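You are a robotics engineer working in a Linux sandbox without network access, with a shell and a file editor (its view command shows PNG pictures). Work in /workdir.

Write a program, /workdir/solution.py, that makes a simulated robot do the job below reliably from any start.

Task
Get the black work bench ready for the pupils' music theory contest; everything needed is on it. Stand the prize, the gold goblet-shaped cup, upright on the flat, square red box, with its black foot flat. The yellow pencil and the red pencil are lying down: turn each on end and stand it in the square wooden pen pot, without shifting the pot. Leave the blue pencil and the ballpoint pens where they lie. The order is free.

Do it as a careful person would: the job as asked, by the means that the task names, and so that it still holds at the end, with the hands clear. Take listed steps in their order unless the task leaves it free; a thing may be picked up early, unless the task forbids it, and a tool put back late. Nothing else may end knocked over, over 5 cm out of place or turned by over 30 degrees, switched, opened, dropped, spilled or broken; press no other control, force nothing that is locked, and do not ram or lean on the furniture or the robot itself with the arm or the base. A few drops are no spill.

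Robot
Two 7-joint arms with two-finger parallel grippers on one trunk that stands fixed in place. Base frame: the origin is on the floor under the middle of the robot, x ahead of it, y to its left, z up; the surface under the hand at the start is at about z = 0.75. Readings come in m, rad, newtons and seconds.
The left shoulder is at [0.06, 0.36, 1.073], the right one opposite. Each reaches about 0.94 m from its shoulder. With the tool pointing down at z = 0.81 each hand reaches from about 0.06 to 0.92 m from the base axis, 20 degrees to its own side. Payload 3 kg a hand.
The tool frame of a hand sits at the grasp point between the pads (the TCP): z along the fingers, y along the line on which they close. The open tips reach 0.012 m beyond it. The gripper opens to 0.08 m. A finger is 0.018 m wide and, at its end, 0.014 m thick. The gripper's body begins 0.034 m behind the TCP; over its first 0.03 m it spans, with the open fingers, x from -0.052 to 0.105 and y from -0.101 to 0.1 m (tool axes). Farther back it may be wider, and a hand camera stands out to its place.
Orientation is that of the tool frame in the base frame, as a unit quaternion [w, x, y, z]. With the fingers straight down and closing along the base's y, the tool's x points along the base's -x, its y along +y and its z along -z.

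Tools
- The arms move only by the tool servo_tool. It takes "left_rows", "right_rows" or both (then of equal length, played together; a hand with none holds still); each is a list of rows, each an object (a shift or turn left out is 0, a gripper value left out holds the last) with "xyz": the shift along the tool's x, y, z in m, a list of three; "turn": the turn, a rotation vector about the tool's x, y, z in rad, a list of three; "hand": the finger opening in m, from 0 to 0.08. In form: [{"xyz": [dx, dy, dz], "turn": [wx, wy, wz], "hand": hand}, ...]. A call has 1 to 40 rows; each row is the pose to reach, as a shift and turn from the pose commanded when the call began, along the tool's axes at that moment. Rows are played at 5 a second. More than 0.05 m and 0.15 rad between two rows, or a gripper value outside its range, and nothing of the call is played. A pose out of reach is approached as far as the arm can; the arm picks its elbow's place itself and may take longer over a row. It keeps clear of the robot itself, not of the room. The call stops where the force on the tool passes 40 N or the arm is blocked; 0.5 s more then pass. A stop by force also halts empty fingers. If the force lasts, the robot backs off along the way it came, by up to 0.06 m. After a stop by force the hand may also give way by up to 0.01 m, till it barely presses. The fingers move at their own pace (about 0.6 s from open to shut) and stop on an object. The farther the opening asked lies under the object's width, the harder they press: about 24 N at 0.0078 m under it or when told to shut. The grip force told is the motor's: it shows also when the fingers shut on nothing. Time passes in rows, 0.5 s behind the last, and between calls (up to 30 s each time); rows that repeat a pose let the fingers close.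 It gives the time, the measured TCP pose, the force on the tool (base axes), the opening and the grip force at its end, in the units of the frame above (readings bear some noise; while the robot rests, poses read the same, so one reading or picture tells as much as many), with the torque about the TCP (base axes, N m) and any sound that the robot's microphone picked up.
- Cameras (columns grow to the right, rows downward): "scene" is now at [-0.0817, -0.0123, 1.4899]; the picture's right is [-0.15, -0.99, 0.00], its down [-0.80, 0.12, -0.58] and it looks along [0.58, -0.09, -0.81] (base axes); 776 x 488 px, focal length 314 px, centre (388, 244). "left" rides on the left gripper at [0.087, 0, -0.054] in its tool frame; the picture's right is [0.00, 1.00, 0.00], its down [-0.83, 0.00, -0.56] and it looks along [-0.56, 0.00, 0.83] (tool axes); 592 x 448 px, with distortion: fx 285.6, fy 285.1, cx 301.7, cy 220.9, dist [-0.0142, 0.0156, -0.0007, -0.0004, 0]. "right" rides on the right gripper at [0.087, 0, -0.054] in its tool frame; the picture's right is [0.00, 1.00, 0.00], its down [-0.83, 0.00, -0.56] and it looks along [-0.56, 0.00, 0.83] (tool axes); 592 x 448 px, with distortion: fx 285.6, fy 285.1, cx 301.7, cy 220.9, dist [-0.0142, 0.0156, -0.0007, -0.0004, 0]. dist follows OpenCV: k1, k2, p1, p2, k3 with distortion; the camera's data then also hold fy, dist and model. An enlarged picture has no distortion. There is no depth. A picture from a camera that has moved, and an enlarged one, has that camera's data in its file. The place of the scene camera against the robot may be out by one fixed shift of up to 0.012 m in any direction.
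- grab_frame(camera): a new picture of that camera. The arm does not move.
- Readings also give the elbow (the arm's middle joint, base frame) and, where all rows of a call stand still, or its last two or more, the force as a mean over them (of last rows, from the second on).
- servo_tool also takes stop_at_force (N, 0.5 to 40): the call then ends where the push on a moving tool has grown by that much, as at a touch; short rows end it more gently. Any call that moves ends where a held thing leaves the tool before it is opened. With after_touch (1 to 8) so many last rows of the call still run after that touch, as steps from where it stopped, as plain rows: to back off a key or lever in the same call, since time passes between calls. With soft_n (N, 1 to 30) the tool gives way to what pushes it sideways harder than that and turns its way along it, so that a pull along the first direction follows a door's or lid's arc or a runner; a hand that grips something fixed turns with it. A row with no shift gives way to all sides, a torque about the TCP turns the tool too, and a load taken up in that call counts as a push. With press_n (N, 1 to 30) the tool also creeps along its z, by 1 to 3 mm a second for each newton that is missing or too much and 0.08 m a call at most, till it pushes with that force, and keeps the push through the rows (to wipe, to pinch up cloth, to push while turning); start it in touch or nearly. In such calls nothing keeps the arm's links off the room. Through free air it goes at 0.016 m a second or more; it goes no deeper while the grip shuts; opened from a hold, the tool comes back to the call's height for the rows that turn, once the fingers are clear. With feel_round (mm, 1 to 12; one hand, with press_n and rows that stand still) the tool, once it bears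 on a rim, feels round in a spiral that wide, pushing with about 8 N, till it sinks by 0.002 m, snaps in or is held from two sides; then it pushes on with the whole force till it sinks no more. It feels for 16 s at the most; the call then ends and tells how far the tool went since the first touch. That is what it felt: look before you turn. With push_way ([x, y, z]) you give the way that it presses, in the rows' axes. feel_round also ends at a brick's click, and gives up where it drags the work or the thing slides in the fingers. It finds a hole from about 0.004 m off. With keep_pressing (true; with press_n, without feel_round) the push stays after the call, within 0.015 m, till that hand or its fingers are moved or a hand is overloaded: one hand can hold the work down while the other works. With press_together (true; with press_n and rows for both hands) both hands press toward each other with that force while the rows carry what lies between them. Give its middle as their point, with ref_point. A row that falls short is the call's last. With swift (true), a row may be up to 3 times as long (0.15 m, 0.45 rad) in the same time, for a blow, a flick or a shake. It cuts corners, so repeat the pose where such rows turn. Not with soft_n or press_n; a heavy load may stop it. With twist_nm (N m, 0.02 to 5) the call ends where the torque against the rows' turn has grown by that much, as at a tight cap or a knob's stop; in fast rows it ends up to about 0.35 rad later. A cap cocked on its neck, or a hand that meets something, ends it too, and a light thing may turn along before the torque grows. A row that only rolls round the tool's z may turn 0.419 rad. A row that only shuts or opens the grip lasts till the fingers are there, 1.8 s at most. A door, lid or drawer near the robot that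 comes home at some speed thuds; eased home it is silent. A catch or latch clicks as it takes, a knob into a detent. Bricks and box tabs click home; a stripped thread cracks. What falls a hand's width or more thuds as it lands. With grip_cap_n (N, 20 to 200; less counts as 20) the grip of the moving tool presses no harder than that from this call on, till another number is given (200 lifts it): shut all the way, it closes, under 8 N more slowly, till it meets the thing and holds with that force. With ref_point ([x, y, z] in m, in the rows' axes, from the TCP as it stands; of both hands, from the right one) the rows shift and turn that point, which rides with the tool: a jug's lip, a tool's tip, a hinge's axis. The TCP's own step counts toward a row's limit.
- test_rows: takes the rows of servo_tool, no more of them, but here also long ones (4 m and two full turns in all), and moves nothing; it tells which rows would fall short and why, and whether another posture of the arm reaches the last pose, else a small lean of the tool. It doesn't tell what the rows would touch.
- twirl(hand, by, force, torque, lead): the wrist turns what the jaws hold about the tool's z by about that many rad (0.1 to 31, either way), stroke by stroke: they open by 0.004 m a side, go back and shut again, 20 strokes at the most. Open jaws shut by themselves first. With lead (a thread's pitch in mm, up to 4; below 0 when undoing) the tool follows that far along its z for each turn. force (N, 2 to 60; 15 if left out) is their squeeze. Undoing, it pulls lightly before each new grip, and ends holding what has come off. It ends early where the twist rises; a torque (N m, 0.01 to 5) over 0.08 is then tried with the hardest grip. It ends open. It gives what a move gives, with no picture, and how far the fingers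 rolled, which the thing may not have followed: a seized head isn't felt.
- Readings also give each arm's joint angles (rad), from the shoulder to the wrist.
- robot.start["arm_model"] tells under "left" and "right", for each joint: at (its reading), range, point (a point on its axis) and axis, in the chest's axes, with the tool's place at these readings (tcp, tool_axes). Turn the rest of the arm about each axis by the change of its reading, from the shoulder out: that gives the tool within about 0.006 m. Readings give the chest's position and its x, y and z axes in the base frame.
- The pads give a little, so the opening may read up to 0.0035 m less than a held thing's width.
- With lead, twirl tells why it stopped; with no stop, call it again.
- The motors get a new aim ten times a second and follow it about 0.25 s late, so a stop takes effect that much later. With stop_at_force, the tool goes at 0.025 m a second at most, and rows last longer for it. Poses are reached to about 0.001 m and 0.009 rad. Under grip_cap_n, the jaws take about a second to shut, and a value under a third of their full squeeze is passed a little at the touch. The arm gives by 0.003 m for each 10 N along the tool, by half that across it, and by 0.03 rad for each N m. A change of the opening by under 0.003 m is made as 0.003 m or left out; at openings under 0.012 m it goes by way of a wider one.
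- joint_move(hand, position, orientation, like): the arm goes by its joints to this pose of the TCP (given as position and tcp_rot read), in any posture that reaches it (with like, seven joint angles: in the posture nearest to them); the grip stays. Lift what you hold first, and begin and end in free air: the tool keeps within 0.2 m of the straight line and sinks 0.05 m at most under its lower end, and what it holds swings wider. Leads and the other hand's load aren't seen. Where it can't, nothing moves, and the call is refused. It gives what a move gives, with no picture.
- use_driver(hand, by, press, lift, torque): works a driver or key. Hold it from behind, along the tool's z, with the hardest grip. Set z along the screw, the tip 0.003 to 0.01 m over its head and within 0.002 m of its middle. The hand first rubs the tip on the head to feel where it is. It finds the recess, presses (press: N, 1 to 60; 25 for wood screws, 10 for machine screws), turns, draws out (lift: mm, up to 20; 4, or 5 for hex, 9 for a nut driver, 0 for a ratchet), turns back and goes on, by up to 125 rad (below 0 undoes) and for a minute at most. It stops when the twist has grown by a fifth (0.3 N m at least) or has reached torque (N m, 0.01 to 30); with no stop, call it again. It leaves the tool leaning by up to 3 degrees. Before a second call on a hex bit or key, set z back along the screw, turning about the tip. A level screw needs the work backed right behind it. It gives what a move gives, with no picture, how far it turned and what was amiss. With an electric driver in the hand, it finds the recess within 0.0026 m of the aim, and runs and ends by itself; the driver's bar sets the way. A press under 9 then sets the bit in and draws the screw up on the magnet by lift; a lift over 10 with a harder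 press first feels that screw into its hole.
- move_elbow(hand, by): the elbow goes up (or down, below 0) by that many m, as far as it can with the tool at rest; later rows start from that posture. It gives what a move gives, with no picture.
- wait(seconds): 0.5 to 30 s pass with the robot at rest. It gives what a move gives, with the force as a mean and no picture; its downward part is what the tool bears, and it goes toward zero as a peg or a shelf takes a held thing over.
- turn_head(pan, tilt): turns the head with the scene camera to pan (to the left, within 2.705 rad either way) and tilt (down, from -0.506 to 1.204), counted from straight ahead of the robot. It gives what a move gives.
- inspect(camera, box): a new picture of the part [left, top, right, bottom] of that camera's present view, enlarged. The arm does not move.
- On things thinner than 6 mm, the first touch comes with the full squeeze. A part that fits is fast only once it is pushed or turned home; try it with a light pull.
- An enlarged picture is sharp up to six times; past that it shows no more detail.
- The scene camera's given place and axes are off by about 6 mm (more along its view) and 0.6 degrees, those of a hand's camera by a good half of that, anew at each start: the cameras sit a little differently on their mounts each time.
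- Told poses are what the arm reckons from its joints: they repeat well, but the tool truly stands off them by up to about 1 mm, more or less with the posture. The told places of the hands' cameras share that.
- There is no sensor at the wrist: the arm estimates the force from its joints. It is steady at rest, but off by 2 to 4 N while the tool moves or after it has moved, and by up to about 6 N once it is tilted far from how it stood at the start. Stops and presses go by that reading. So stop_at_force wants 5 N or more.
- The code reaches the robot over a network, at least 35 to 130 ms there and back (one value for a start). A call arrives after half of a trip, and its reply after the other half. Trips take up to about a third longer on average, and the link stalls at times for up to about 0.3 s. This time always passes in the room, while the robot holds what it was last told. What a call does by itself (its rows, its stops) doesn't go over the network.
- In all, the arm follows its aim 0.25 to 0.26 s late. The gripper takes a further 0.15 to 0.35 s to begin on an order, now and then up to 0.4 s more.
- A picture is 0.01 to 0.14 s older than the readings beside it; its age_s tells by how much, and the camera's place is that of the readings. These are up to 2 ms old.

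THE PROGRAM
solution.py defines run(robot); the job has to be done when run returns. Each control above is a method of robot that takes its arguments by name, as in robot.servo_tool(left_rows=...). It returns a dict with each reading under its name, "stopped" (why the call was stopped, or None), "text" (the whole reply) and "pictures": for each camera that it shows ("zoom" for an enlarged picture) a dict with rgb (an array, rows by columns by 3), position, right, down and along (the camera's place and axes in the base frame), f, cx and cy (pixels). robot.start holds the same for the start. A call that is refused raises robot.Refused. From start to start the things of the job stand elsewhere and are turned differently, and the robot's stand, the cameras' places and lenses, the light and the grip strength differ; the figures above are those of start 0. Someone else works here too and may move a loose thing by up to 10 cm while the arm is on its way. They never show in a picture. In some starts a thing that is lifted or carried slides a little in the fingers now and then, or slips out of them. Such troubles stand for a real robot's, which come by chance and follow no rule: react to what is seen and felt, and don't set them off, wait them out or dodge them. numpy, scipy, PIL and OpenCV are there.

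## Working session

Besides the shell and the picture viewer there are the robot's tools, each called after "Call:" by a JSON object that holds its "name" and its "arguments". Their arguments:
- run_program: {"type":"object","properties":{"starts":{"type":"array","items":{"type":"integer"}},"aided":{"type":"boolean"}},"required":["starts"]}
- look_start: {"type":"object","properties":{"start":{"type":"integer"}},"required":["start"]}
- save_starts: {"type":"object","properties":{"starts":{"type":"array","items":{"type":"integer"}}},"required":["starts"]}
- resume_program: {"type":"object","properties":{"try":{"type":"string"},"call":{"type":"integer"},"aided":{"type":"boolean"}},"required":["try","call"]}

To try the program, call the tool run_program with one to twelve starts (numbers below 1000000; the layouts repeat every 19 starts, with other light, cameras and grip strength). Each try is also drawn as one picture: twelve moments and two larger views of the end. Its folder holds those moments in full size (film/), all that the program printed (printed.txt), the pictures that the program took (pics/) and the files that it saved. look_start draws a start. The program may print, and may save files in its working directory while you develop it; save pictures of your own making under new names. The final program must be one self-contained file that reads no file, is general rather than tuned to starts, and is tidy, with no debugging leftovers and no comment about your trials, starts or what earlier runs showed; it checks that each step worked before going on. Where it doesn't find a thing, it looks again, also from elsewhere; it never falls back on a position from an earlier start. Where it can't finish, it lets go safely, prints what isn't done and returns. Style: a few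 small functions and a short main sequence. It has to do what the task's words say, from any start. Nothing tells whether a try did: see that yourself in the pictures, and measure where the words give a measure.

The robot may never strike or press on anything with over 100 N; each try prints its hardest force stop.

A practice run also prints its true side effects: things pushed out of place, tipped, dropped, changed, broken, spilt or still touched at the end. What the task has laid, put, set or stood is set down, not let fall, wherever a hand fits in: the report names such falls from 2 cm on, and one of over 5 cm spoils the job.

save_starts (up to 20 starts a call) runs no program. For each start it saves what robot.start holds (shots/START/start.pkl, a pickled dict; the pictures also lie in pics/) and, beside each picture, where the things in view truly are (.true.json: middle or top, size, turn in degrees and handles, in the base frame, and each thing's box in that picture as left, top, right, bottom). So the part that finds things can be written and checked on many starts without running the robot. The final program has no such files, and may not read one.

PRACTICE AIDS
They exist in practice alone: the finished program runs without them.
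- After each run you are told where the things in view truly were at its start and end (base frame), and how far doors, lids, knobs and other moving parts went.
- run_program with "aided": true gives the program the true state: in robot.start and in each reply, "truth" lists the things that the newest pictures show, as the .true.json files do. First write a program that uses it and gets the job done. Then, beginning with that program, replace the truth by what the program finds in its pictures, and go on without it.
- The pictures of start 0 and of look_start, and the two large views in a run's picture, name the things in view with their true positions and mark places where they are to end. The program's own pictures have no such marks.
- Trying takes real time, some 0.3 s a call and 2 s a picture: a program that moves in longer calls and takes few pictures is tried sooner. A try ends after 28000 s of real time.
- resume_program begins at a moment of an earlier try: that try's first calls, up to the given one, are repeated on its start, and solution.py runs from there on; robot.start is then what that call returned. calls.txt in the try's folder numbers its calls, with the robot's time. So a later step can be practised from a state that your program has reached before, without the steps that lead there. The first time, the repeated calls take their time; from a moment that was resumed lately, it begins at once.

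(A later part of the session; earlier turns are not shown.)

Call:
{"name": "run_program", "arguments": {"starts": [70016,70020]}}

```text
start 70016: the program ran to its end; ended at 268 s after 161 calls; force stops 0; side effects: none; picture: runs/031_start70016/film.png
truly, at the start (base frame, m): cup trophy middle [0.494, -0.011, 0.85], turned -154.0 degrees; medal box middle [0.541, -0.335, 0.767], turned 4.0 degrees; pencil middle [0.76, 0.252, 0.754], turned -6.0 degrees; pencil middle [0.76, 0.217, 0.754], turned -2.0 degrees; pen pot middle [0.59, 0.13, 0.795], turned 0.0 degrees; battery tester test key middle [0.713, -0.12, 0.774], slid to -0.0 (shut 0.0, open 0.003); air conditioner remote battery cover middle [0.704, 0.04, 0.78], turned to 0.0 degrees (shut 0.0, open 115.0); pencil middle [0.76, 0.182, 0.754], turned 2.0 degrees; mobile phone home key middle [0.716, -0.257, 0.759], slid to -0.0 (shut 0.0, open 0.001); air conditioner remote cooler key middle [0.752, 0.056, 0.774], slid to -0.0 (shut 0.0, open 0.003); battery tester middle [0.748, -0.12, 0.761], turned -90.0 degrees
truly, at the end (base frame, m): cup trophy middle [0.536, -0.335, 0.885], turned -154.0 degrees; medal box middle [0.541, -0.335, 0.767], turned 4.0 degrees; pencil middle [0.623, 0.163, 0.835], turned -124.0 degrees; pencil middle [0.557, 0.163, 0.835], turned -55.0 degrees; label printer power key middle [0.724, -0.394, 0.776], slid to -0.0 (shut 0.0, open 0.003); label printer letter z key middle [0.749, -0.392, 0.776], slid to -0.0 (shut 0.0, open 0.003); label printer letter x key middle [0.749, -0.409, 0.776], slid to -0.0 (shut 0.0, open 0.003); label printer clear key middle [0.724, -0.44, 0.776], slid to -0.0 (shut 0.0, open 0.003); label printer letter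 a key middle [0.767, -0.387, 0.776], slid to -0.0 (shut 0.0, open 0.003); label printer letter c key middle [0.749, -0.426, 0.776], slid to -0.0 (shut 0.0, open 0.003); label printer letter s key middle [0.767, -0.404, 0.776], slid to -0.0 (shut 0.0, open 0.003); label printer letter v key middle [0.749, -0.443, 0.776], slid to -0.0 (shut 0.0, open 0.003); label printer letter d key middle [0.767, -0.421, 0.776], slid to -0.0 (shut 0.0, open 0.003); label printer letter q key middle [0.785, -0.382, 0.776], slid to -0.0 (shut 0.0, open 0.003); label printer letter w key middle [0.785, -0.399, 0.776], slid to -0.0 (shut 0.0, open 0.003); label printer letter f key middle [0.767, -0.438, 0.776], slid to -0.0 (shut 0.0, open 0.003)
truly, parts that move: battery tester test key slides from 0 (shut) to 3 (open) mm: -0 at the start, -0 to -0 on the way, -0 at the end; air conditioner remote battery cover turns from 0 (shut) to 115 (open) degrees: 0 at the start, 0 to 0 on the way, 0 at the end; mobile phone home key slides from 0 (shut) to 1 (open) mm: -0 at the start, -0 to -0 on the way, -0 at the end; air conditioner remote cooler key slides from 0 (shut) to 3 (open) mm: -0 at the start, -0 to -0 on the way, -0 at the end; label printer power key slides from 0 (shut) to 3 (open) mm: -0 at the start, -0 to -0 on the way, -0 at the end; label printer letter z key slides from 0 (shut) to 3 (open) mm: -0 at the start, -0 to -0 on the way, -0 at the end; label printer letter x key slides from 0 (shut) to 3 (open) mm: -0 at the start, -0 to -0 on the way, -0 at the end; label printer clear key slides from 0 (shut) to 3 (open) mm: -0 at the start, -0 to -0 on the way, -0 at the end
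167s While placing the red pencil: stopped in row 4 (left hand): the held thing left the tool; the commanded pose i
267s All in place.

start 70020: the program ran to its end; ended at 689 s after 425 calls; force stops 0; side effects: none; picture: runs/031_start70020/film.png
truly, at the start (base frame, m): cup trophy middle [0.444, -0.221, 0.85], turned -68.0 degrees; medal box middle [0.608, -0.102, 0.767], turned 148.0 degrees; pencil middle [0.76, 0.202, 0.754], turned -6.0 degrees; pen pot top [0.59, 0.08, 0.755], turned 0.0 degrees; pencil middle [0.76, 0.167, 0.754], turned -2.0 degrees; battery tester test key middle [0.713, -0.17, 0.774], slid to -0.0 (shut 0.0, open 0.003); mobile phone home key middle [0.716, -0.307, 0.759], slid to -0.0 (shut 0.0, open 0.001); battery tester middle [0.748, -0.17, 0.761], turned -90.0 degrees; label printer power key middle [0.724, -0.444, 0.776], slid to -0.0 (shut 0.0, open 0.003); mobile phone middle [0.78, -0.3, 0.754], turned -84.0 degrees; label printer letter z key middle [0.749, -0.442, 0.776], slid to -0.0 (shut 0.0, open 0.003); pen pot middle [0.59, 0.08, 0.795], turned 0.0 degrees; battery tester bay spring middle [0.78, -0.145, 0.768], slid to -0.0 (shut 0.0, open 0.003); label printer letter a key middle [0.767, -0.437, 0.776], slid to -0.0 (shut 0.0, open 0.003); label printer letter x key middle [0.749, -0.459, 0.776], slid to -0.0 (shut 0.0, open 0.003); label printer clear key middle [0.724, -0.49, 0.776], slid to -0.0 (shut 0.0, open 0.003)
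truly, at the end (base frame, m): cup trophy middle [0.604, -0.102, 0.885], turned -68.0 degrees; medal box middle [0.608, -0.102, 0.767], turned 148.0 degrees; pencil middle [0.622, 0.113, 0.835], turned -145.0 degrees; pencil middle [0.583, 0.086, 0.808], turned 136.0 degrees; label printer power key middle [0.724, -0.444, 0.776], slid to -0.0 (shut 0.0, open 0.003); label printer letter z key middle [0.749, -0.442, 0.776], slid to -0.0 (shut 0.0, open 0.003); label printer letter a key middle [0.767, -0.437, 0.776], slid to -0.0 (shut 0.0, open 0.003); mobile phone home key middle [0.716, -0.307, 0.759], slid to -0.0 (shut 0.0, open 0.001); label printer letter s key middle [0.767, -0.454, 0.776], slid to -0.0 (shut 0.0, open 0.003); label printer letter q key middle [0.785, -0.432, 0.776], slid to -0.0 (shut 0.0, open 0.003); label printer letter w key middle [0.785, -0.449, 0.776], slid to -0.0 (shut 0.0, open 0.003); mobile phone middle [0.78, -0.3, 0.754], turned -84.0 degrees; battery tester test key middle [0.713, -0.17, 0.774], slid to -0.0 (shut 0.0, open 0.003); label printer battery cover middle [0.851, -0.455, 0.782], turned to 0.0 degrees (shut 0.0, open 115.0); label printer middle [0.812, -0.51, 0.771], turned -90.0 degrees; battery tester middle [0.748, -0.17, 0.761], turned -90.0 degrees
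truly, parts that move: battery tester test key slides from 0 (shut) to 3 (open) mm: -0 at the start, -0 to -0 on the way, -0 at the end; mobile phone home key slides from 0 (shut) to 1 (open) mm: -0 at the start, -0 to -0 on the way, -0 at the end; label printer power key slides from 0 (shut) to 3 (open) mm: -0 at the start, -0 to -0 on the way, -0 at the end; label printer letter z key slides from 0 (shut) to 3 (open) mm: -0 at the start, -0 to -0 on the way, -0 at the end; battery tester bay spring slides from 0 (shut) to 3 (open) mm: -0 at the start, -0 to -0 on the way, -0 at the end; label printer letter a key slides from 0 (shut) to 3 (open) mm: -0 at the start, -0 to -0 on the way, -0 at the end; label printer letter x key slides from 0 (shut) to 3 (open) mm: -0 at the start, -0 to -0 on the way, -0 at the end; label printer clear key slides from 0 (shut) to 3 (open) mm: -0 at the start, -0 to -0 on the way, -0 at the end
167s While placing the red pencil: stopped in row 9 (left hand): the held thing left the tool; the commanded pose i
264s While placing the red pencil: the red pencil is not seen in its place
326s While placing the red pencil: stopped in row 5 (left hand): the held thing left the tool; the commanded pose i
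424s While placing the red pencil: the red pencil is not seen in its place
497s While placing the red pencil: stopped in row 11 (left hand): the held thing left the tool; the commanded pose 
596s While placing the red pencil: the red pencil is not seen in its place
688s All in place.
```

```bash
cd /workdir && awk '/row 9/{f=1} f' runs/031_start70020/log.txt | grep -E "see.* (red|pot) |PRINT| l [0-9]+ .* 7 | l 2 | l 3 .*w 0.00" | grep -v -E "(/[0-9-]+){8}" | sed -E 's/ q \[[^]]*\]//; s/stopped in row ([0-9]+).*/stop \1/; s/ +/ /g; s/ [0-9.]+s$//' | cut -c1-125 | awk '/w 0.02|w 0.019/{next} {print}' | head -75
```

```text
PRINT While placing the red pencil: stop 9
107 168.4 l 2 [0.6788 0.1583 0.9034] [ 19.9 -11.6 -0.6] F [-1.1, 3.0, 2.1] w 0.036 0.0 
 see 53 red [0.7411 0.1764 0.7535] lean 90 hd 10 153/156/145
 see 53 pot [0.5878 0.0823 0.795 ] yaw 180.2 69/0/19
 see 56 red [0.7417 0.1764 0.7535] lean 90 hd 9 151/139/145
 see 56 pot [0.5877 0.0823 0.795 ] yaw 270.1 72/0/18
144 236.2 l 2 [0.7989 0.1859 0.763 ] [ 9.2 -8.4 -0. ] F [-2.8, 2.1, 1.2] w 0.007 31.7 
 see 59 red [0.5593 0.1107 0.943 ] lean 4 hd 141 99/52/153
 see 59 pot [0.5878 0.0787 0.795 ] yaw 360.3 70/0/32
151 243.4 l 3 [0.5535 0.1193 0.999 ] [-75.4 86.3 2.8] F [-0.7, 3.9, 0.2] w 0.0061 32.3 
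152 248.3 l 20 [0.5536 0.1191 0.909 ] [-74.9 86.3 2.8] F [-2.8, 4.6, 1.4] w 0.0061 32.1 7 
153 250.2 l 29 [0.5545 0.1196 0.9022] [-74.8 86.6 2.8] F [-4.0, 4.6, 1.9] w 0.0061 32.0 7 stop 6
154 251.4 l 25 [0.5535 0.1199 0.9024] [-74.8 86.6 2.7] F [-2.5, 5.3, 0.5] w 0.0061 32.4 7 stop 3
155 252.9 l 2 [0.5536 0.1199 0.9024] [-74.7 86.5 2.7] F [-2.2, 5.1, -0.2] w 0.036 0.0 
 see 62 pot [0.5883 0.0828 0.795 ] yaw 357.9 72/50/22
 see 62 red [0.5779 0.0923 0.8172] lean 51 hd 136 83/68/0
PRINT While placing the red pencil: the red pencil is not seen in its place
 see 74 red [0.5766 0.0948 0.8168] lean 49 hd 136 92/122/60
 see 74 pot [0.5893 0.083 0.795 ] yaw 449.7 67/71/18
 see 77 red [0.5771 0.0939 0.8151] lean 47 hd 136 87/150/62
 see 77 pot [0.589 0.0822 0.795 ] yaw 449.2 54/62/19
200 324.9 l 2 [0.5421 0.1269 0.86 ] [-43.6 -10.2 0.1] F [-1.8, 2.4, 3.2] w 0.0067 31.5 
PRINT While placing the red pencil: stop 5
203 327.8 l 2 [0.5419 0.1267 0.9667] [-43.5 -10.1 0.2] F [-3.8, 0.8, 1.5] w 0.036 0.0 
 see 89 red [0.5771 0.0944 0.8159] lean 49 hd 136 92/115/69
 see 89 pot [0.5894 0.0831 0.795 ] yaw 629.6 66/73/13
 see 92 red [0.5768 0.0937 0.8154] lean 47 hd 136 88/150/69
 see 92 pot [0.589 0.0823 0.795 ] yaw 629.5 53/65/15
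242 394.0 l 2 [0.542 0.1274 0.8602] [-44. -9.9 -0.2] F [-2.2, 3.2, 2.3] w 0.0072 32.6 
 see 95 red [0.561 0.1108 0.9383] lean 4 hd 154 115/79/125
 see 95 pot [0.5887 0.0801 0.795 ] yaw 630.3 73/41/19
249 402.6 l 3 [0.557 0.113 1.0126] [104.9 -62.5 -2.1] F [-2.4, 3.4, -1.0] w 0.007 32.2 
250 407.7 l 21 [0.5572 0.1126 0.9222] [104.9 -62.6 -2. ] F [-3.7, 3.4, 2.7] w 0.007 32.0 7 
251 410.0 l 29 [0.5575 0.1126 0.911 ] [104.9 -62.5 -2. ] F [-2.3, 2.1, 1.5] w 0.007 32.6 7 stop 9
252 411.2 l 22 [0.5572 0.1124 0.911 ] [105. -62.7 -2. ] F [-2.6, 4.0, 0.6] w 0.007 31.6 7 stop 3
253 412.5 l 2 [0.5573 0.1124 0.911 ] [104.9 -62.7 -1.5] F [-1.9, 2.8, -0.1] w 0.036 0.1 
 see 98 pot [0.5886 0.0834 0.795 ] yaw 629.4 72/53/21
 see 98 red [0.5777 0.092 0.8178] lean 52 hd 137 91/91/0
PRINT While placing the red pencil: the red pencil is not seen in its place
 see 110 red [0.5778 0.0916 0.8174] lean 52 hd 136 105/109/78
 see 110 pot [0.5893 0.0826 0.795 ] yaw 719.8 66/72/16
 see 113 red [0.5757 0.0934 0.8153] lean 48 hd 136 84/152/76
 see 113 pot [0.5889 0.082 0.795 ] yaw 719.9 54/63/16
299 485.2 l 2 [0.5404 0.1274 0.8596] [-43.8 -10.1 0. ] F [-2.3, 3.9, 2.5] w 0.0064 32.3 
 see 116 red [0.5612 0.1067 0.9388] lean 6 hd 119 100/114/129
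 see 116 pot [0.5888 0.0808 0.795 ] yaw 810.5 72/37/19
306 493.8 l 3 [0.5562 0.1132 1.0125] [104.8 -60.4 -2.8] F [-3.6, 4.3, -1.1] w 0.0064 31.6 
307 496.7 l 21 [0.5565 0.1132 0.9531] [105.1 -60.2 -2.8] F [-1.3, 2.9, 0.5] w 0.0 25.1 7 stop 11
PRINT While placing the red pencil: stop 11
308 498.1 l 2 [0.5564 0.1134 0.9531] [105.1 -60.2 -2.8] F [-1.3, 3.2, 0.5] w 0.036 0.1 
 see 128 red [0.5776 0.0917 0.8172] lean 51 hd 136 100/111/76
 see 128 pot [0.5897 0.0827 0.795 ] yaw 900.2 65/72/13
 see 131 red [0.5759 0.0935 0.8155] lean 48 hd 136 80/147/75
 see 131 pot [0.5889 0.0823 0.795 ] yaw 900.0 52/61/15
348 566.0 l 2 [0.5402 0.1268 0.8596] [-43.8 -9.6 -0.3] F [-1.6, 2.8, 2.5] w 0.0067 32.3 
 see 134 red [0.5612 0.1097 0.9379] lean 4 hd 135 92/80/122
 see 134 pot [0.5882 0.0798 0.795 ] yaw 900.8 67/36/21
355 574.6 l 3 [0.5561 0.1112 1.0127] [104.9 -61.4 -2.9] F [-3.3, 3.0, 0.9] w 0.0064 32.3 
356 579.6 l 20 [0.5555 0.1122 0.9231] [104.9 -61.5 -2.8] F [-2.9, 1.3, 1.3] w 0.0064 32.1 7 
357 581.6 l 29 [0.556 0.1121 0.9136] [104.9 -61.5 -2.8] F [-2.9, 1.8, 1.5] w 0.0064 31.7 7 stop 8
358 582.7 l 23 [0.5561 0.1123 0.9136] [104.9 -61.5 -2.8] F [-2.9, 2.8, 0.8] w 0.0064 31.6 7 stop 3
359 584.1 l 2 [0.5561 0.1123 0.9136] [104.9 -61.5 -2.8] F [-2.9, 2.9, 0.8] w 0.0354 0.0 
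 see 137 pot [0.5888 0.0855 0.795 ] yaw 896.0 53/52/14
 see 137 red [0.5779 0.0909 0.8182] lean 53 hd 136 90/86/0
PRINT While placing the red pencil: the red pencil is not seen in its place
 see 149 red [0.5775 0.0911 0.8176] lean 52 hd 136 105/109/77
 see 149 pot [0.589 0.0826 0.795 ] yaw 1080.6 66/72/18
 see 152 red [0.5755 0.093 0.8157] lean 48 hd 136 87/148/74
 see 152 pot [0.5889 0.082 0.795 ] yaw 1080.4 54/64/18
405 657.0 l 2 [0.5393 0.1269 0.8601] [-43.6 -10. -0. ] F [-3.0, 5.5, 2.0] w 0.0067 32.0 
 see 155 red [0.5614 0.1109 0.938 ] lean 5 hd 124 97/75/126
 see 155 pot [0.5884 0.08 0.795 ] yaw 1171.0 68/33/22
412 665.5 l 3 [0.5555 0.1094 1.0139] [105. -61.4 -2.8] F [-1.4, 4.6, 0.8] w 0.0064 32.2 
413 670.6 l 21 [0.5568 0.1091 0.9227] [105.2 -61.6 -3.2] F [-1.9, 3.9, 0.0] w 0.0064 32.1 7 
414 672.8 l 29 [0.557 0.1095 0.9119] [105.2 -61.6 -3.2] F [-2.1, 3.1, 0.1] w 0.0064 31.9 7 stop 8
```

```bash
cd /workdir; cat dev/p1_head.py; cat dev/p5_task.py
```

```text
"""Stand the gold cup on the red box, and the yellow and the red pencil in the pen pot.

A hand's pose is (x, y, z, yaw, tilt, roll), angles in degrees: at 0, 0, 0 the fingers point down and
close along y; a tilt above 0 swings the hand's camera down. The pot and the box are given as bodies,
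(x, y, z, rotation vector); the cup and the pencils by their two ends, the upper one first.
"""
from contextlib import suppress
from functools import cache
from itertools import combinations, product

import cv2
import numpy as np
from scipy.optimize import least_squares, minimize
from scipy.spatial.transform import Rotation as Rot

UP = np.array([0.0, 0.0, 1.0])
BENCH, ABOVE_ALL = 0.75, 1.02
LOW = 0.032  # things up to this height hinder a grasp, but do not lift it
CUP_H, CUP_R, FOOT_R = 0.2, 0.036, 0.044
BOX_H, BOX_HALF = 0.035, 0.045
POT_H, POT_HALF, POT_WALL = 0.09, 0.0425, 0.005
PAINT, CONE = 0.14, 0.02  # a pencil's painted length and its bare tip
OPEN, CUP_GRIP, PENCIL_OPENING, PENCIL_RELEASE = 0.08, 0.061, 0.02, 0.036
THINGS = {"pot": "the pen pot", "box": "the red box", "cup": "the cup",
          "yellow": "the yellow pencil", "red": "the red pencil"}
ATTEMPTS = 10

# hue range in degrees, saturation range, and the chroma from which a pixel counts in full
COLOURS = {"red": ((-14, 11), (0.3, 0.95), 0.2), "yellow": ((37, 72), (0.3, 0.95), 0.25),
           "gold": ((18, 54), (0.55, 1.2), 0.05), "wood": ((13, 34), (0.3, 0.8), 0.02)}

# poses of the left hand, mirrored for the right one; the last is out of the other hand's way
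VIEWPOINTS = np.array([[0.52, 0.15, 1.13, 0, 5, 0], [0.68, 0.16, 1.1, -80, -30, 0],
                       [0.76, 0.14, 1.12, -165, -30, 0], [0.66, 0.36, 1.13, -90, 5, 0]])


class Retry(Exception):
    """A step did not work out."""


class Cramped(Retry):
    """A hand cannot get at a thing where it is."""


def require(condition, problem, kind=Retry):
    if not condition:
        raise kind(problem)


def best_first(costs_and_options):
    return [option for _, option in sorted(costs_and_options, key=lambda pair: pair[0])]


# ---------------------------------------------------------------- geometry

def unit(v):
    return v / (np.linalg.norm(v, axis=-1, keepdims=True) + 1e-12)


def distance(a, b):
    return np.linalg.norm(a - b, axis=-1)


def heading(way):
    return np.degrees(np.arctan2(way[1], way[0]))


def lean(ends):
    """How many degrees a long thing is off upright."""
    return np.degrees(np.arccos(np.clip(unit(ends[0] - ends[1])[2], -1, 1)))


def lattice(low, high, step):
    """Points that fill a cuboid."""
    ticks = [np.linspace(a, b, int((b - a) / step + 1.5)) for a, b in zip(low, high)]
    return np.stack(np.meshgrid(*ticks), -1).reshape(-1, len(low))


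def block(half, low, high, step):
    return lattice((-half, -half, low), (half, half, high), step)


def rings(*radii_and_heights):
    turns = np.linspace(0, 2 * np.pi, 32, endpoint=False)
    return np.array([(r * np.cos(a), r * np.sin(a), z) for r, z in radii_and_heights for a in turns])


def placed(points, body):
    return Rot.from_rotvec(body[3:]).apply(points) + body[:3]


def body_along(ends):
    """The body at the first end whose z axis points away from the second."""
    return np.r_[ends[0], Rot.align_vectors([ends[0] - ends[1]], [UP])[0].as_rotvec()]


def attitude(pose):
    return Rot.from_euler("ZXY", [pose[3], pose[5], 180 - pose[4]], degrees=True)


def in_base(points, pose):
    return attitude(pose).apply(points) + pose[:3]


def in_hand(points, pose):
    return attitude(pose).inv().apply(points - pose[:3])


def raised(pose, by):
    return pose + [0, 0, by, 0, 0, 0]


@cache
def hand_shape(opening):
    """Fingers, body, rear box, camera and wrist, as points in the tool's axes."""
    finger = lattice((-0.009, opening / 2, -0.034), (0.009, opening / 2 + 0.014, 0.012), 0.004)
    return np.vstack([finger, finger * [1, -1, 1], lattice((-0.022, -0.102, -0.1), (0.022, 0.102, -0.034), 0.008),
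                      lattice((-0.052, -0.02, -0.085), (-0.03, 0.02, -0.05), 0.008),
                      lattice((0.07, -0.016, -0.075), (0.105, 0.016, -0.042), 0.008), block(0.042, -0.2, -0.1, 0.014)])


def solid(name, thing):
    """Points that fill a thing."""
    if name == "box":
        return placed(block(BOX_HALF, 0, BOX_H, 0.003), thing)
    if name == "pot":
        points = block(POT_HALF, 0, POT_H, 0.0025)
        return placed(points[np.abs(points[:, :2]).max(1) > POT_HALF - POT_WALL - 0.001], thing)
    points = block(FOOT_R, -CUP_H, 0, 0.004) if name == "cup" else block(0.002, -PAINT - CONE, CONE, 0.002)
    return placed(points[np.hypot(points[:, 0], points[:, 1]) <= FOOT_R], body_along(thing))


class Relief:
    """The height of whatever stands on the bench, on a grid."""
    CELL, CORNER, SHAPE = 0.002, np.array([0.1, -0.8]), (550, 800)

    def __init__(self, points):
        self.heights = {0: np.zeros(self.SHAPE, np.float32)}
        np.maximum.at(self.heights[0], self.cells(points), points[:, 2])

    def cells(self, points):
        cells = np.rint((points[:, :2] - self.CORNER) / self.CELL).astype(int)
        return tuple(np.clip(cells, 0, np.array(self.SHAPE) - 1).T)

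    def under(self, points, margin):
        """The height of what stands below each point, with a margin all round it."""
        if margin not in self.heights:
            disc = cv2.getStructuringElement(cv2.MORPH_ELLIPSE, (2 * round(margin / self.CELL) + 1,) * 2)
            self.heights[margin] = cv2.dilate(self.heights[0], disc)
        return self.heights[margin][self.cells(points)] + margin

    def room(self, points):
        """The widest margin with which points can come straight down to where they are."""
        margins = 0.02, 0.012, 0.008, 0.004, 0.002
        return next((margin for margin in margins if all(points[:, 2] > self.under(points, margin))), 0)


# ---------------------------------------------------------------- grasping and placing

def nearest_first(ends, point):
    return ends[np.argsort(distance(ends, point))]


def grasp_along(arm, relief, ends, inset, slant, side):
    """The pose that takes a long thing near its first end, slanting out over that end and kept above the relief.

    With side 1 the hand's camera is beyond that end, with -1 over the thing."""
    way = unit(ends[1] - ends[0])
    rotation = attitude([0, 0, 0, heading(side * way), side * slant, 0])
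    pose = arm.pose_of(ends[0] + inset * way, rotation)
    hand = in_base(np.vstack([hand_shape(0), hand_shape(PENCIL_OPENING)]), pose)
    bed = pose[2] - 0.0035 if lean(ends) > 70 and pose[2] > BENCH + 0.009 else BENCH
    return raised(pose, max(0, (np.maximum(relief.under(hand, 0.002) + 1e-4, bed) - hand[:, 2]).max()))


def bringing(arm, pose, ends, place, way, swing=0):
    """The pose that puts the second of a load's ends (in the tool's axes) at a place, and the first a given way."""
    ends, turn = in_base(ends, pose), Rot.from_rotvec(UP * swing, degrees=True)
    turn = Rot.align_vectors([way], [turn.apply(unit(ends[0] - ends[1]))])[0] * turn
    return arm.pose_of(place + turn.apply(pose[:3] - ends[1]), turn * attitude(pose))


# ---------------------------------------------------------------- the cup

def cup_stands(rig, name):
    cup = rig.place(name)
    return lean(cup) < 5 and distance(cup[1], rig.place("box")[:3] + BOX_H * UP) < 0.015


def take_cup(rig, arm):
    """Grasp the cup's bowl from above."""
    def grasp():
        require(lean(rig.place("cup")) < 10, "the cup is not upright")
        return np.r_[rig.place("cup")[0] - 0.024 * UP, 0, 0, 0]

    first = grasp()
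    arm.fingers(OPEN)
    arm.travel(raised(first, 0.075))
    rig.look("cup")
    arm.move(raised(grasp(), 0.075), raised(grasp(), 0.045))
    arm.descend(grasp())
    rig.look("cup", also=["box", "pot"])
    require(distance(grasp()[:3], arm.pose[:3]) < 0.008, "the cup is not between the fingers")
    arm.grasp("cup", rig.place("cup"))


def place_cup(rig, name):
    """Carry the cup low to the box, line its foot up, and set it down by touch."""
    def on_box():
        return bringing(arm, arm.pose, arm.load_ends, rig.place("box")[:3] + BOX_H * UP, UP)

    arm = rig.right
    take_cup(rig, arm)
    way = on_box()[:2] - arm.pose[:2]
    beside_box = np.r_[arm.pose[:2] + way * max(0, 1 - 0.125 / np.hypot(*way)), on_box()[2] + 0.017, arm.pose[3:]]
    arm.carry(raised(beside_box, -BOX_H), rig.relief(but=name))
    arm.move(beside_box, pace=0.5)
    rig.look_at_load(arm, "box")
    goal = rig.line_up(arm, "box", on_box, 0.017)
    require(arm.touch_down(0.027) and abs(arm.pose[2] - goal[2]) < 0.009, "the cup did not come down on the box")
    arm.release()
    arm.move(raised(arm.pose, 0.05), pace=0.4)


# ---------------------------------------------------------------- the pencils

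def pencil_stands(rig, name):
    """Whether a pencil is in the pot and steep; one that keeps sliding may at last lean across it."""
    (top, foot), pot = rig.place(name), rig.place("pot")
    if lean(rig.place(name)) > (21 if rig.attempts[name] < 7 else 55) or foot[2] > BENCH + 0.05:
        return False
    at_rim = foot + (top - foot) * (BENCH + 0.8 * POT_H - foot[2]) / (top[2] - foot[2])
    return np.abs(Rot.from_rotvec(-pot[3:]).apply(at_rim - pot[:3])[:2]).max() < POT_HALF - 0.002


def corners_of_pot(arm, pose, ends, pot, relief):
    """Poses that stand a held pencil in a free corner of the pot, leaning into it a little; the best first."""
    options, hand, pencil = [], hand_shape(PENCIL_RELEASE), solid("pencil", ends)
    for corner, yaw in product(range(4), range(-210, 111, 15)):
        out = Rot.from_rotvec(pot[3:] + corner * np.pi / 2 * UP).apply([1, 1, 0])
        goal = bringing(arm, pose, ends, pot[:3] + 0.024 * out + POT_WALL * UP, UP + 0.055 * out, yaw - pose[3])
        fingers = attitude(goal).apply(UP)
        awkward = np.hypot(*fingers[:2]) * abs(heading(fingers) + 75)
        shaft = in_base(pencil, goal)
        if awkward < 50 and fingers[2] < -0.05 and relief.room(shaft[shaft[:, 2] > BENCH + POT_H / 2]):
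            room, swing = relief.room(in_base(hand, goal)), abs(yaw - pose[3])
            there = distance(goal[:2], pose[:2]) < 0.015 and swing < 7
            if room >= 0.004:
                options.append((awkward / 8 + swing / 60 - out[0] - 600 * room - 6 * there, goal))
    return best_first(options)


def pencil_grasps(rig, arm, pencil, relief, tall):
    """The grasps that have room and let the hand stand a pencil up, as (cost, (ends, inset, slant, side))."""
    shape, insets, slants = hand_shape(PENCIL_OPENING), (0.012, 0.004, 0.026, 0.04), (15, 24, 8, -10, -35, 35, 45)
    for ends, *style in product((pencil, pencil[::-1]), insets, slants, (1, -1)):
        pose, (inset, slant, side) = grasp_along(arm, tall, ends, *style), style
        angle, hand = lean(ends) - slant, in_base(shape, pose)
        in_pads = np.abs(in_hand(ends[0] + inset * unit(ends[1] - ends[0]), pose) - 0.002 * UP).max() < 0.009
        if in_pads and angle < 85 and lean(ends) < 100 and (inset + CONE) * np.cos(np.radians(angle)) < 0.028:
            yield (abs(angle - 75) / 5 + 150 * abs(inset - 0.012) + 30 * pose[0] + abs(pose[3]) / 50 + rig.penalty(pose)
                   - 3000 * min(relief.room(hand), 0.004) - 500 * min(tall.room(hand), 0.012)), (ends, *style)


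def choose_grasp(rig, arm, name):
    """The best grasp from which the arm also reaches the pot."""
    relief, tall = rig.relief(but=name), rig.relief(but=name, over=LOW)
    for ends, *style in best_first(pencil_grasps(rig, arm, rig.place(name), relief, tall)):
        pose = grasp_along(arm, tall, ends, *style)
        way = [raised(pose, 0.25), pose]
        if arm.reaches(*way):
            goals = corners_of_pot(arm, pose, in_hand(ends, pose), rig.place("pot"), relief)
            for goal in {round(goal[3] / 15): goal for goal in goals}.values():
                if arm.reaches(*way, raised(pose, 0.05), raised(goal, 0.12), goal):
                    return ends, style
    raise Cramped(f"no grasp on {THINGS[name]} has room and is in reach")


def take_pencil(rig, arm, name):
    """Grasp a pencil near one end, looking again on the way down."""
    ends, style = choose_grasp(rig, arm, name)
    grasp = grasp_along(arm, rig.relief(but=name, over=LOW), ends, *style)
    rig.tried.append(grasp)
    arm.fingers(PENCIL_OPENING)
    arm.travel(raised(grasp, 0.14))
    for height in (0.04, 0):
        rig.look(name, also=["pot"])
        ends = nearest_first(rig.place(name), ends[0])
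        grasp, before = grasp_along(arm, rig.relief(but=name, over=LOW), ends, *style), grasp
        require(distance(grasp[:3], before[:3]) < 0.015, f"the planned grasp no longer fits {THINGS[name]}")
        arm.move(np.r_[grasp[:2], arm.pose[2], grasp[3:]])
        arm.descend(raised(grasp, height))
    arm.grasp(name, ends)
    rig.tried.pop()


def strokes(arm, pencil):
    """Ways to push a lying pencil with the shut fingers: aslant at an end, or sideways with their lower edge.

    Each is the hand's poses and the places through which the pencil goes."""
    half, spots = (pencil[1] - pencil[0]) * [0.5, 0.5, 0], np.linspace(-1, 1, 30)[:, None]
    along, shaft = unit(half), pencil.mean(0) + spots * half
    styles = [*product((0, -0.9, 0.9), (22, -22), [0]), *product((-1.07, 1.07), [0], (-90, 90))]
    for (spot, tilt, turn), across, length in product(styles, np.outer([1, -1], np.cross(along, UP)), (0.025, 0.045)):
        way, run_up = (across, 0.0055) if tilt else (unit(across - np.sign(spot) * along), 0.035)
        rotation = attitude([0, 0, 0, heading(-way if tilt > 0 else way) + turn, tilt, 0])
        contact = np.r_[(pencil.mean(0) + spot * half)[:2], BENCH + 0.002]
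        pose = arm.pose_of(contact - rotation.apply([0.009 * np.sign(tilt), 0, 0.012]), rotation)
        poses = pose + np.outer(np.linspace(-run_up, length - 0.01, 8), np.r_[way, 0, 0, 0])
        shift = (way @ along) * along + (way @ across) * across * (1 + 1.5 * spot * spots) / (1 + 1.5 * spot ** 2)
        yield poses, np.linspace(shaft, shaft + length * shift, 10)


def nudge_pencil(rig, arm, name):
    """Push a pencil to where it is best to grasp, without sweeping it or the hand into anything."""
    relief, tall, hand, options = rig.relief(but=name), rig.relief(but=name, over=LOW), hand_shape(0), []
    for poses, sweep in strokes(arm, rig.place(name)):
        hits = np.array([relief.under(shaft, 0.004) > BENCH for shaft in sweep])
        upper = hand[hand[:, 2] < (-0.03 if abs(poses[0, 4]) > 1 else 1)]
        if not np.any(hits & ~hits[0] & (distance(sweep, sweep[0]) > 0.008)) and all(
                tall.room(in_base(hand, pose)) and relief.room(in_base(upper, pose)) for pose in poses):
            grasps = pencil_grasps(rig, arm, sweep[-1, [0, -1]], relief, tall)
            options.append((min((cost for cost, _ in grasps), default=50) + rig.penalty(poses[0]), poses))
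    for start, *_, end in best_first(options):
        if arm.reaches(raised(start, 0.1), start, end):
            rig.tried.append(start)
            arm.fingers(0.0)
            arm.carry(start, rig.relief(), margin=0.03)
            arm.creep(start, 0.003)
            require(arm.pose[2] < start[2] + 0.006, f"the fingers cannot get beside {THINGS[name]}")
            arm.creep(arm.pose + end - start, 0.003)
            return


def stand_pencil(rig, name):
    """Turn a pencil on end and lower it to the pot's floor, while the other hand's camera watches."""
    def in_pot():
        for goal in corners_of_pot(arm, arm.pose, arm.load_ends, rig.place("pot"), rig.relief(but=name)):
            if arm.reaches(raised(arm.pose, 0.05), raised(goal, 0.12), goal):
                return goal
        raise Retry(f"the hand has no room to stand {THINGS[name]} in the pot")

    arm, (x, y) = rig.left, rig.place("pot")[:2]
    rig.right.travel(np.array([x + 0.08, min(y, *rig.place(name)[:, 1]) - 0.24, 1.14, 90, 0, 0]))
    try:
        take_pencil(rig, arm, name)
    except Cramped:
        if rig.place(name)[0, 2] < BENCH + 0.025:
            arm.fingers(PENCIL_OPENING)
            arm.park()
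            rig.look(name, also=["pot"])
            nudge_pencil(rig, arm, name)
        raise
    goal = rig.line_up(arm, "pot", in_pot, POT_H + CONE + 0.008)
    arm.descend(raised(goal, CONE + 0.008))
    require(arm.touch_down(CONE + 0.02) and arm.holding, f"{THINGS[name]} did not reach the pot's floor")
    arm.release()
    arm.move(arm.pose + np.r_[attitude(arm.pose).apply(-0.06 * UP), 0, 0, 0], pace=0.5)


# ---------------------------------------------------------------- the job

JOBS = {"cup": (place_cup, cup_stands), "yellow": (stand_pencil, pencil_stands), "red": (stand_pencil, pencil_stands)}


def is_done(rig, name):
    try:
        return JOBS[name][1](rig, name)
    except Retry:
        return False


def attempt(rig, name):
    """Do one job and check it; after any trouble, empty the hands and look at everything anew."""
    done = [other for other in JOBS if is_done(rig, other)] + [name]
    rig.attempts[name] += 1
    try:
        JOBS[name][0](rig, name)
        rig.overview()
        for other in done:
            require(is_done(rig, other), f"{THINGS[other]} is not seen in its place")
    except Retry as problem:
        print(f"While placing {THINGS[name]}: {problem}")
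        for arm in (rig.left, rig.right):
            arm.put_back(rig.relief(but=arm.load))
        rig.survey()


def run(robot):
    """Survey the bench, and take the jobs in turn until each is seen to be done or has had its attempts."""
    rig = Rig(robot)
    rig.survey()
    while todo := [name for name in JOBS if rig.attempts[name] < ATTEMPTS and not is_done(rig, name)]:
        attempt(rig, min(todo, key=rig.attempts.get))
    undone = [THINGS[name] for name in JOBS if not is_done(rig, name)]
    print("Not in place: " + ", ".join(undone) if undone else "All in place.")
```

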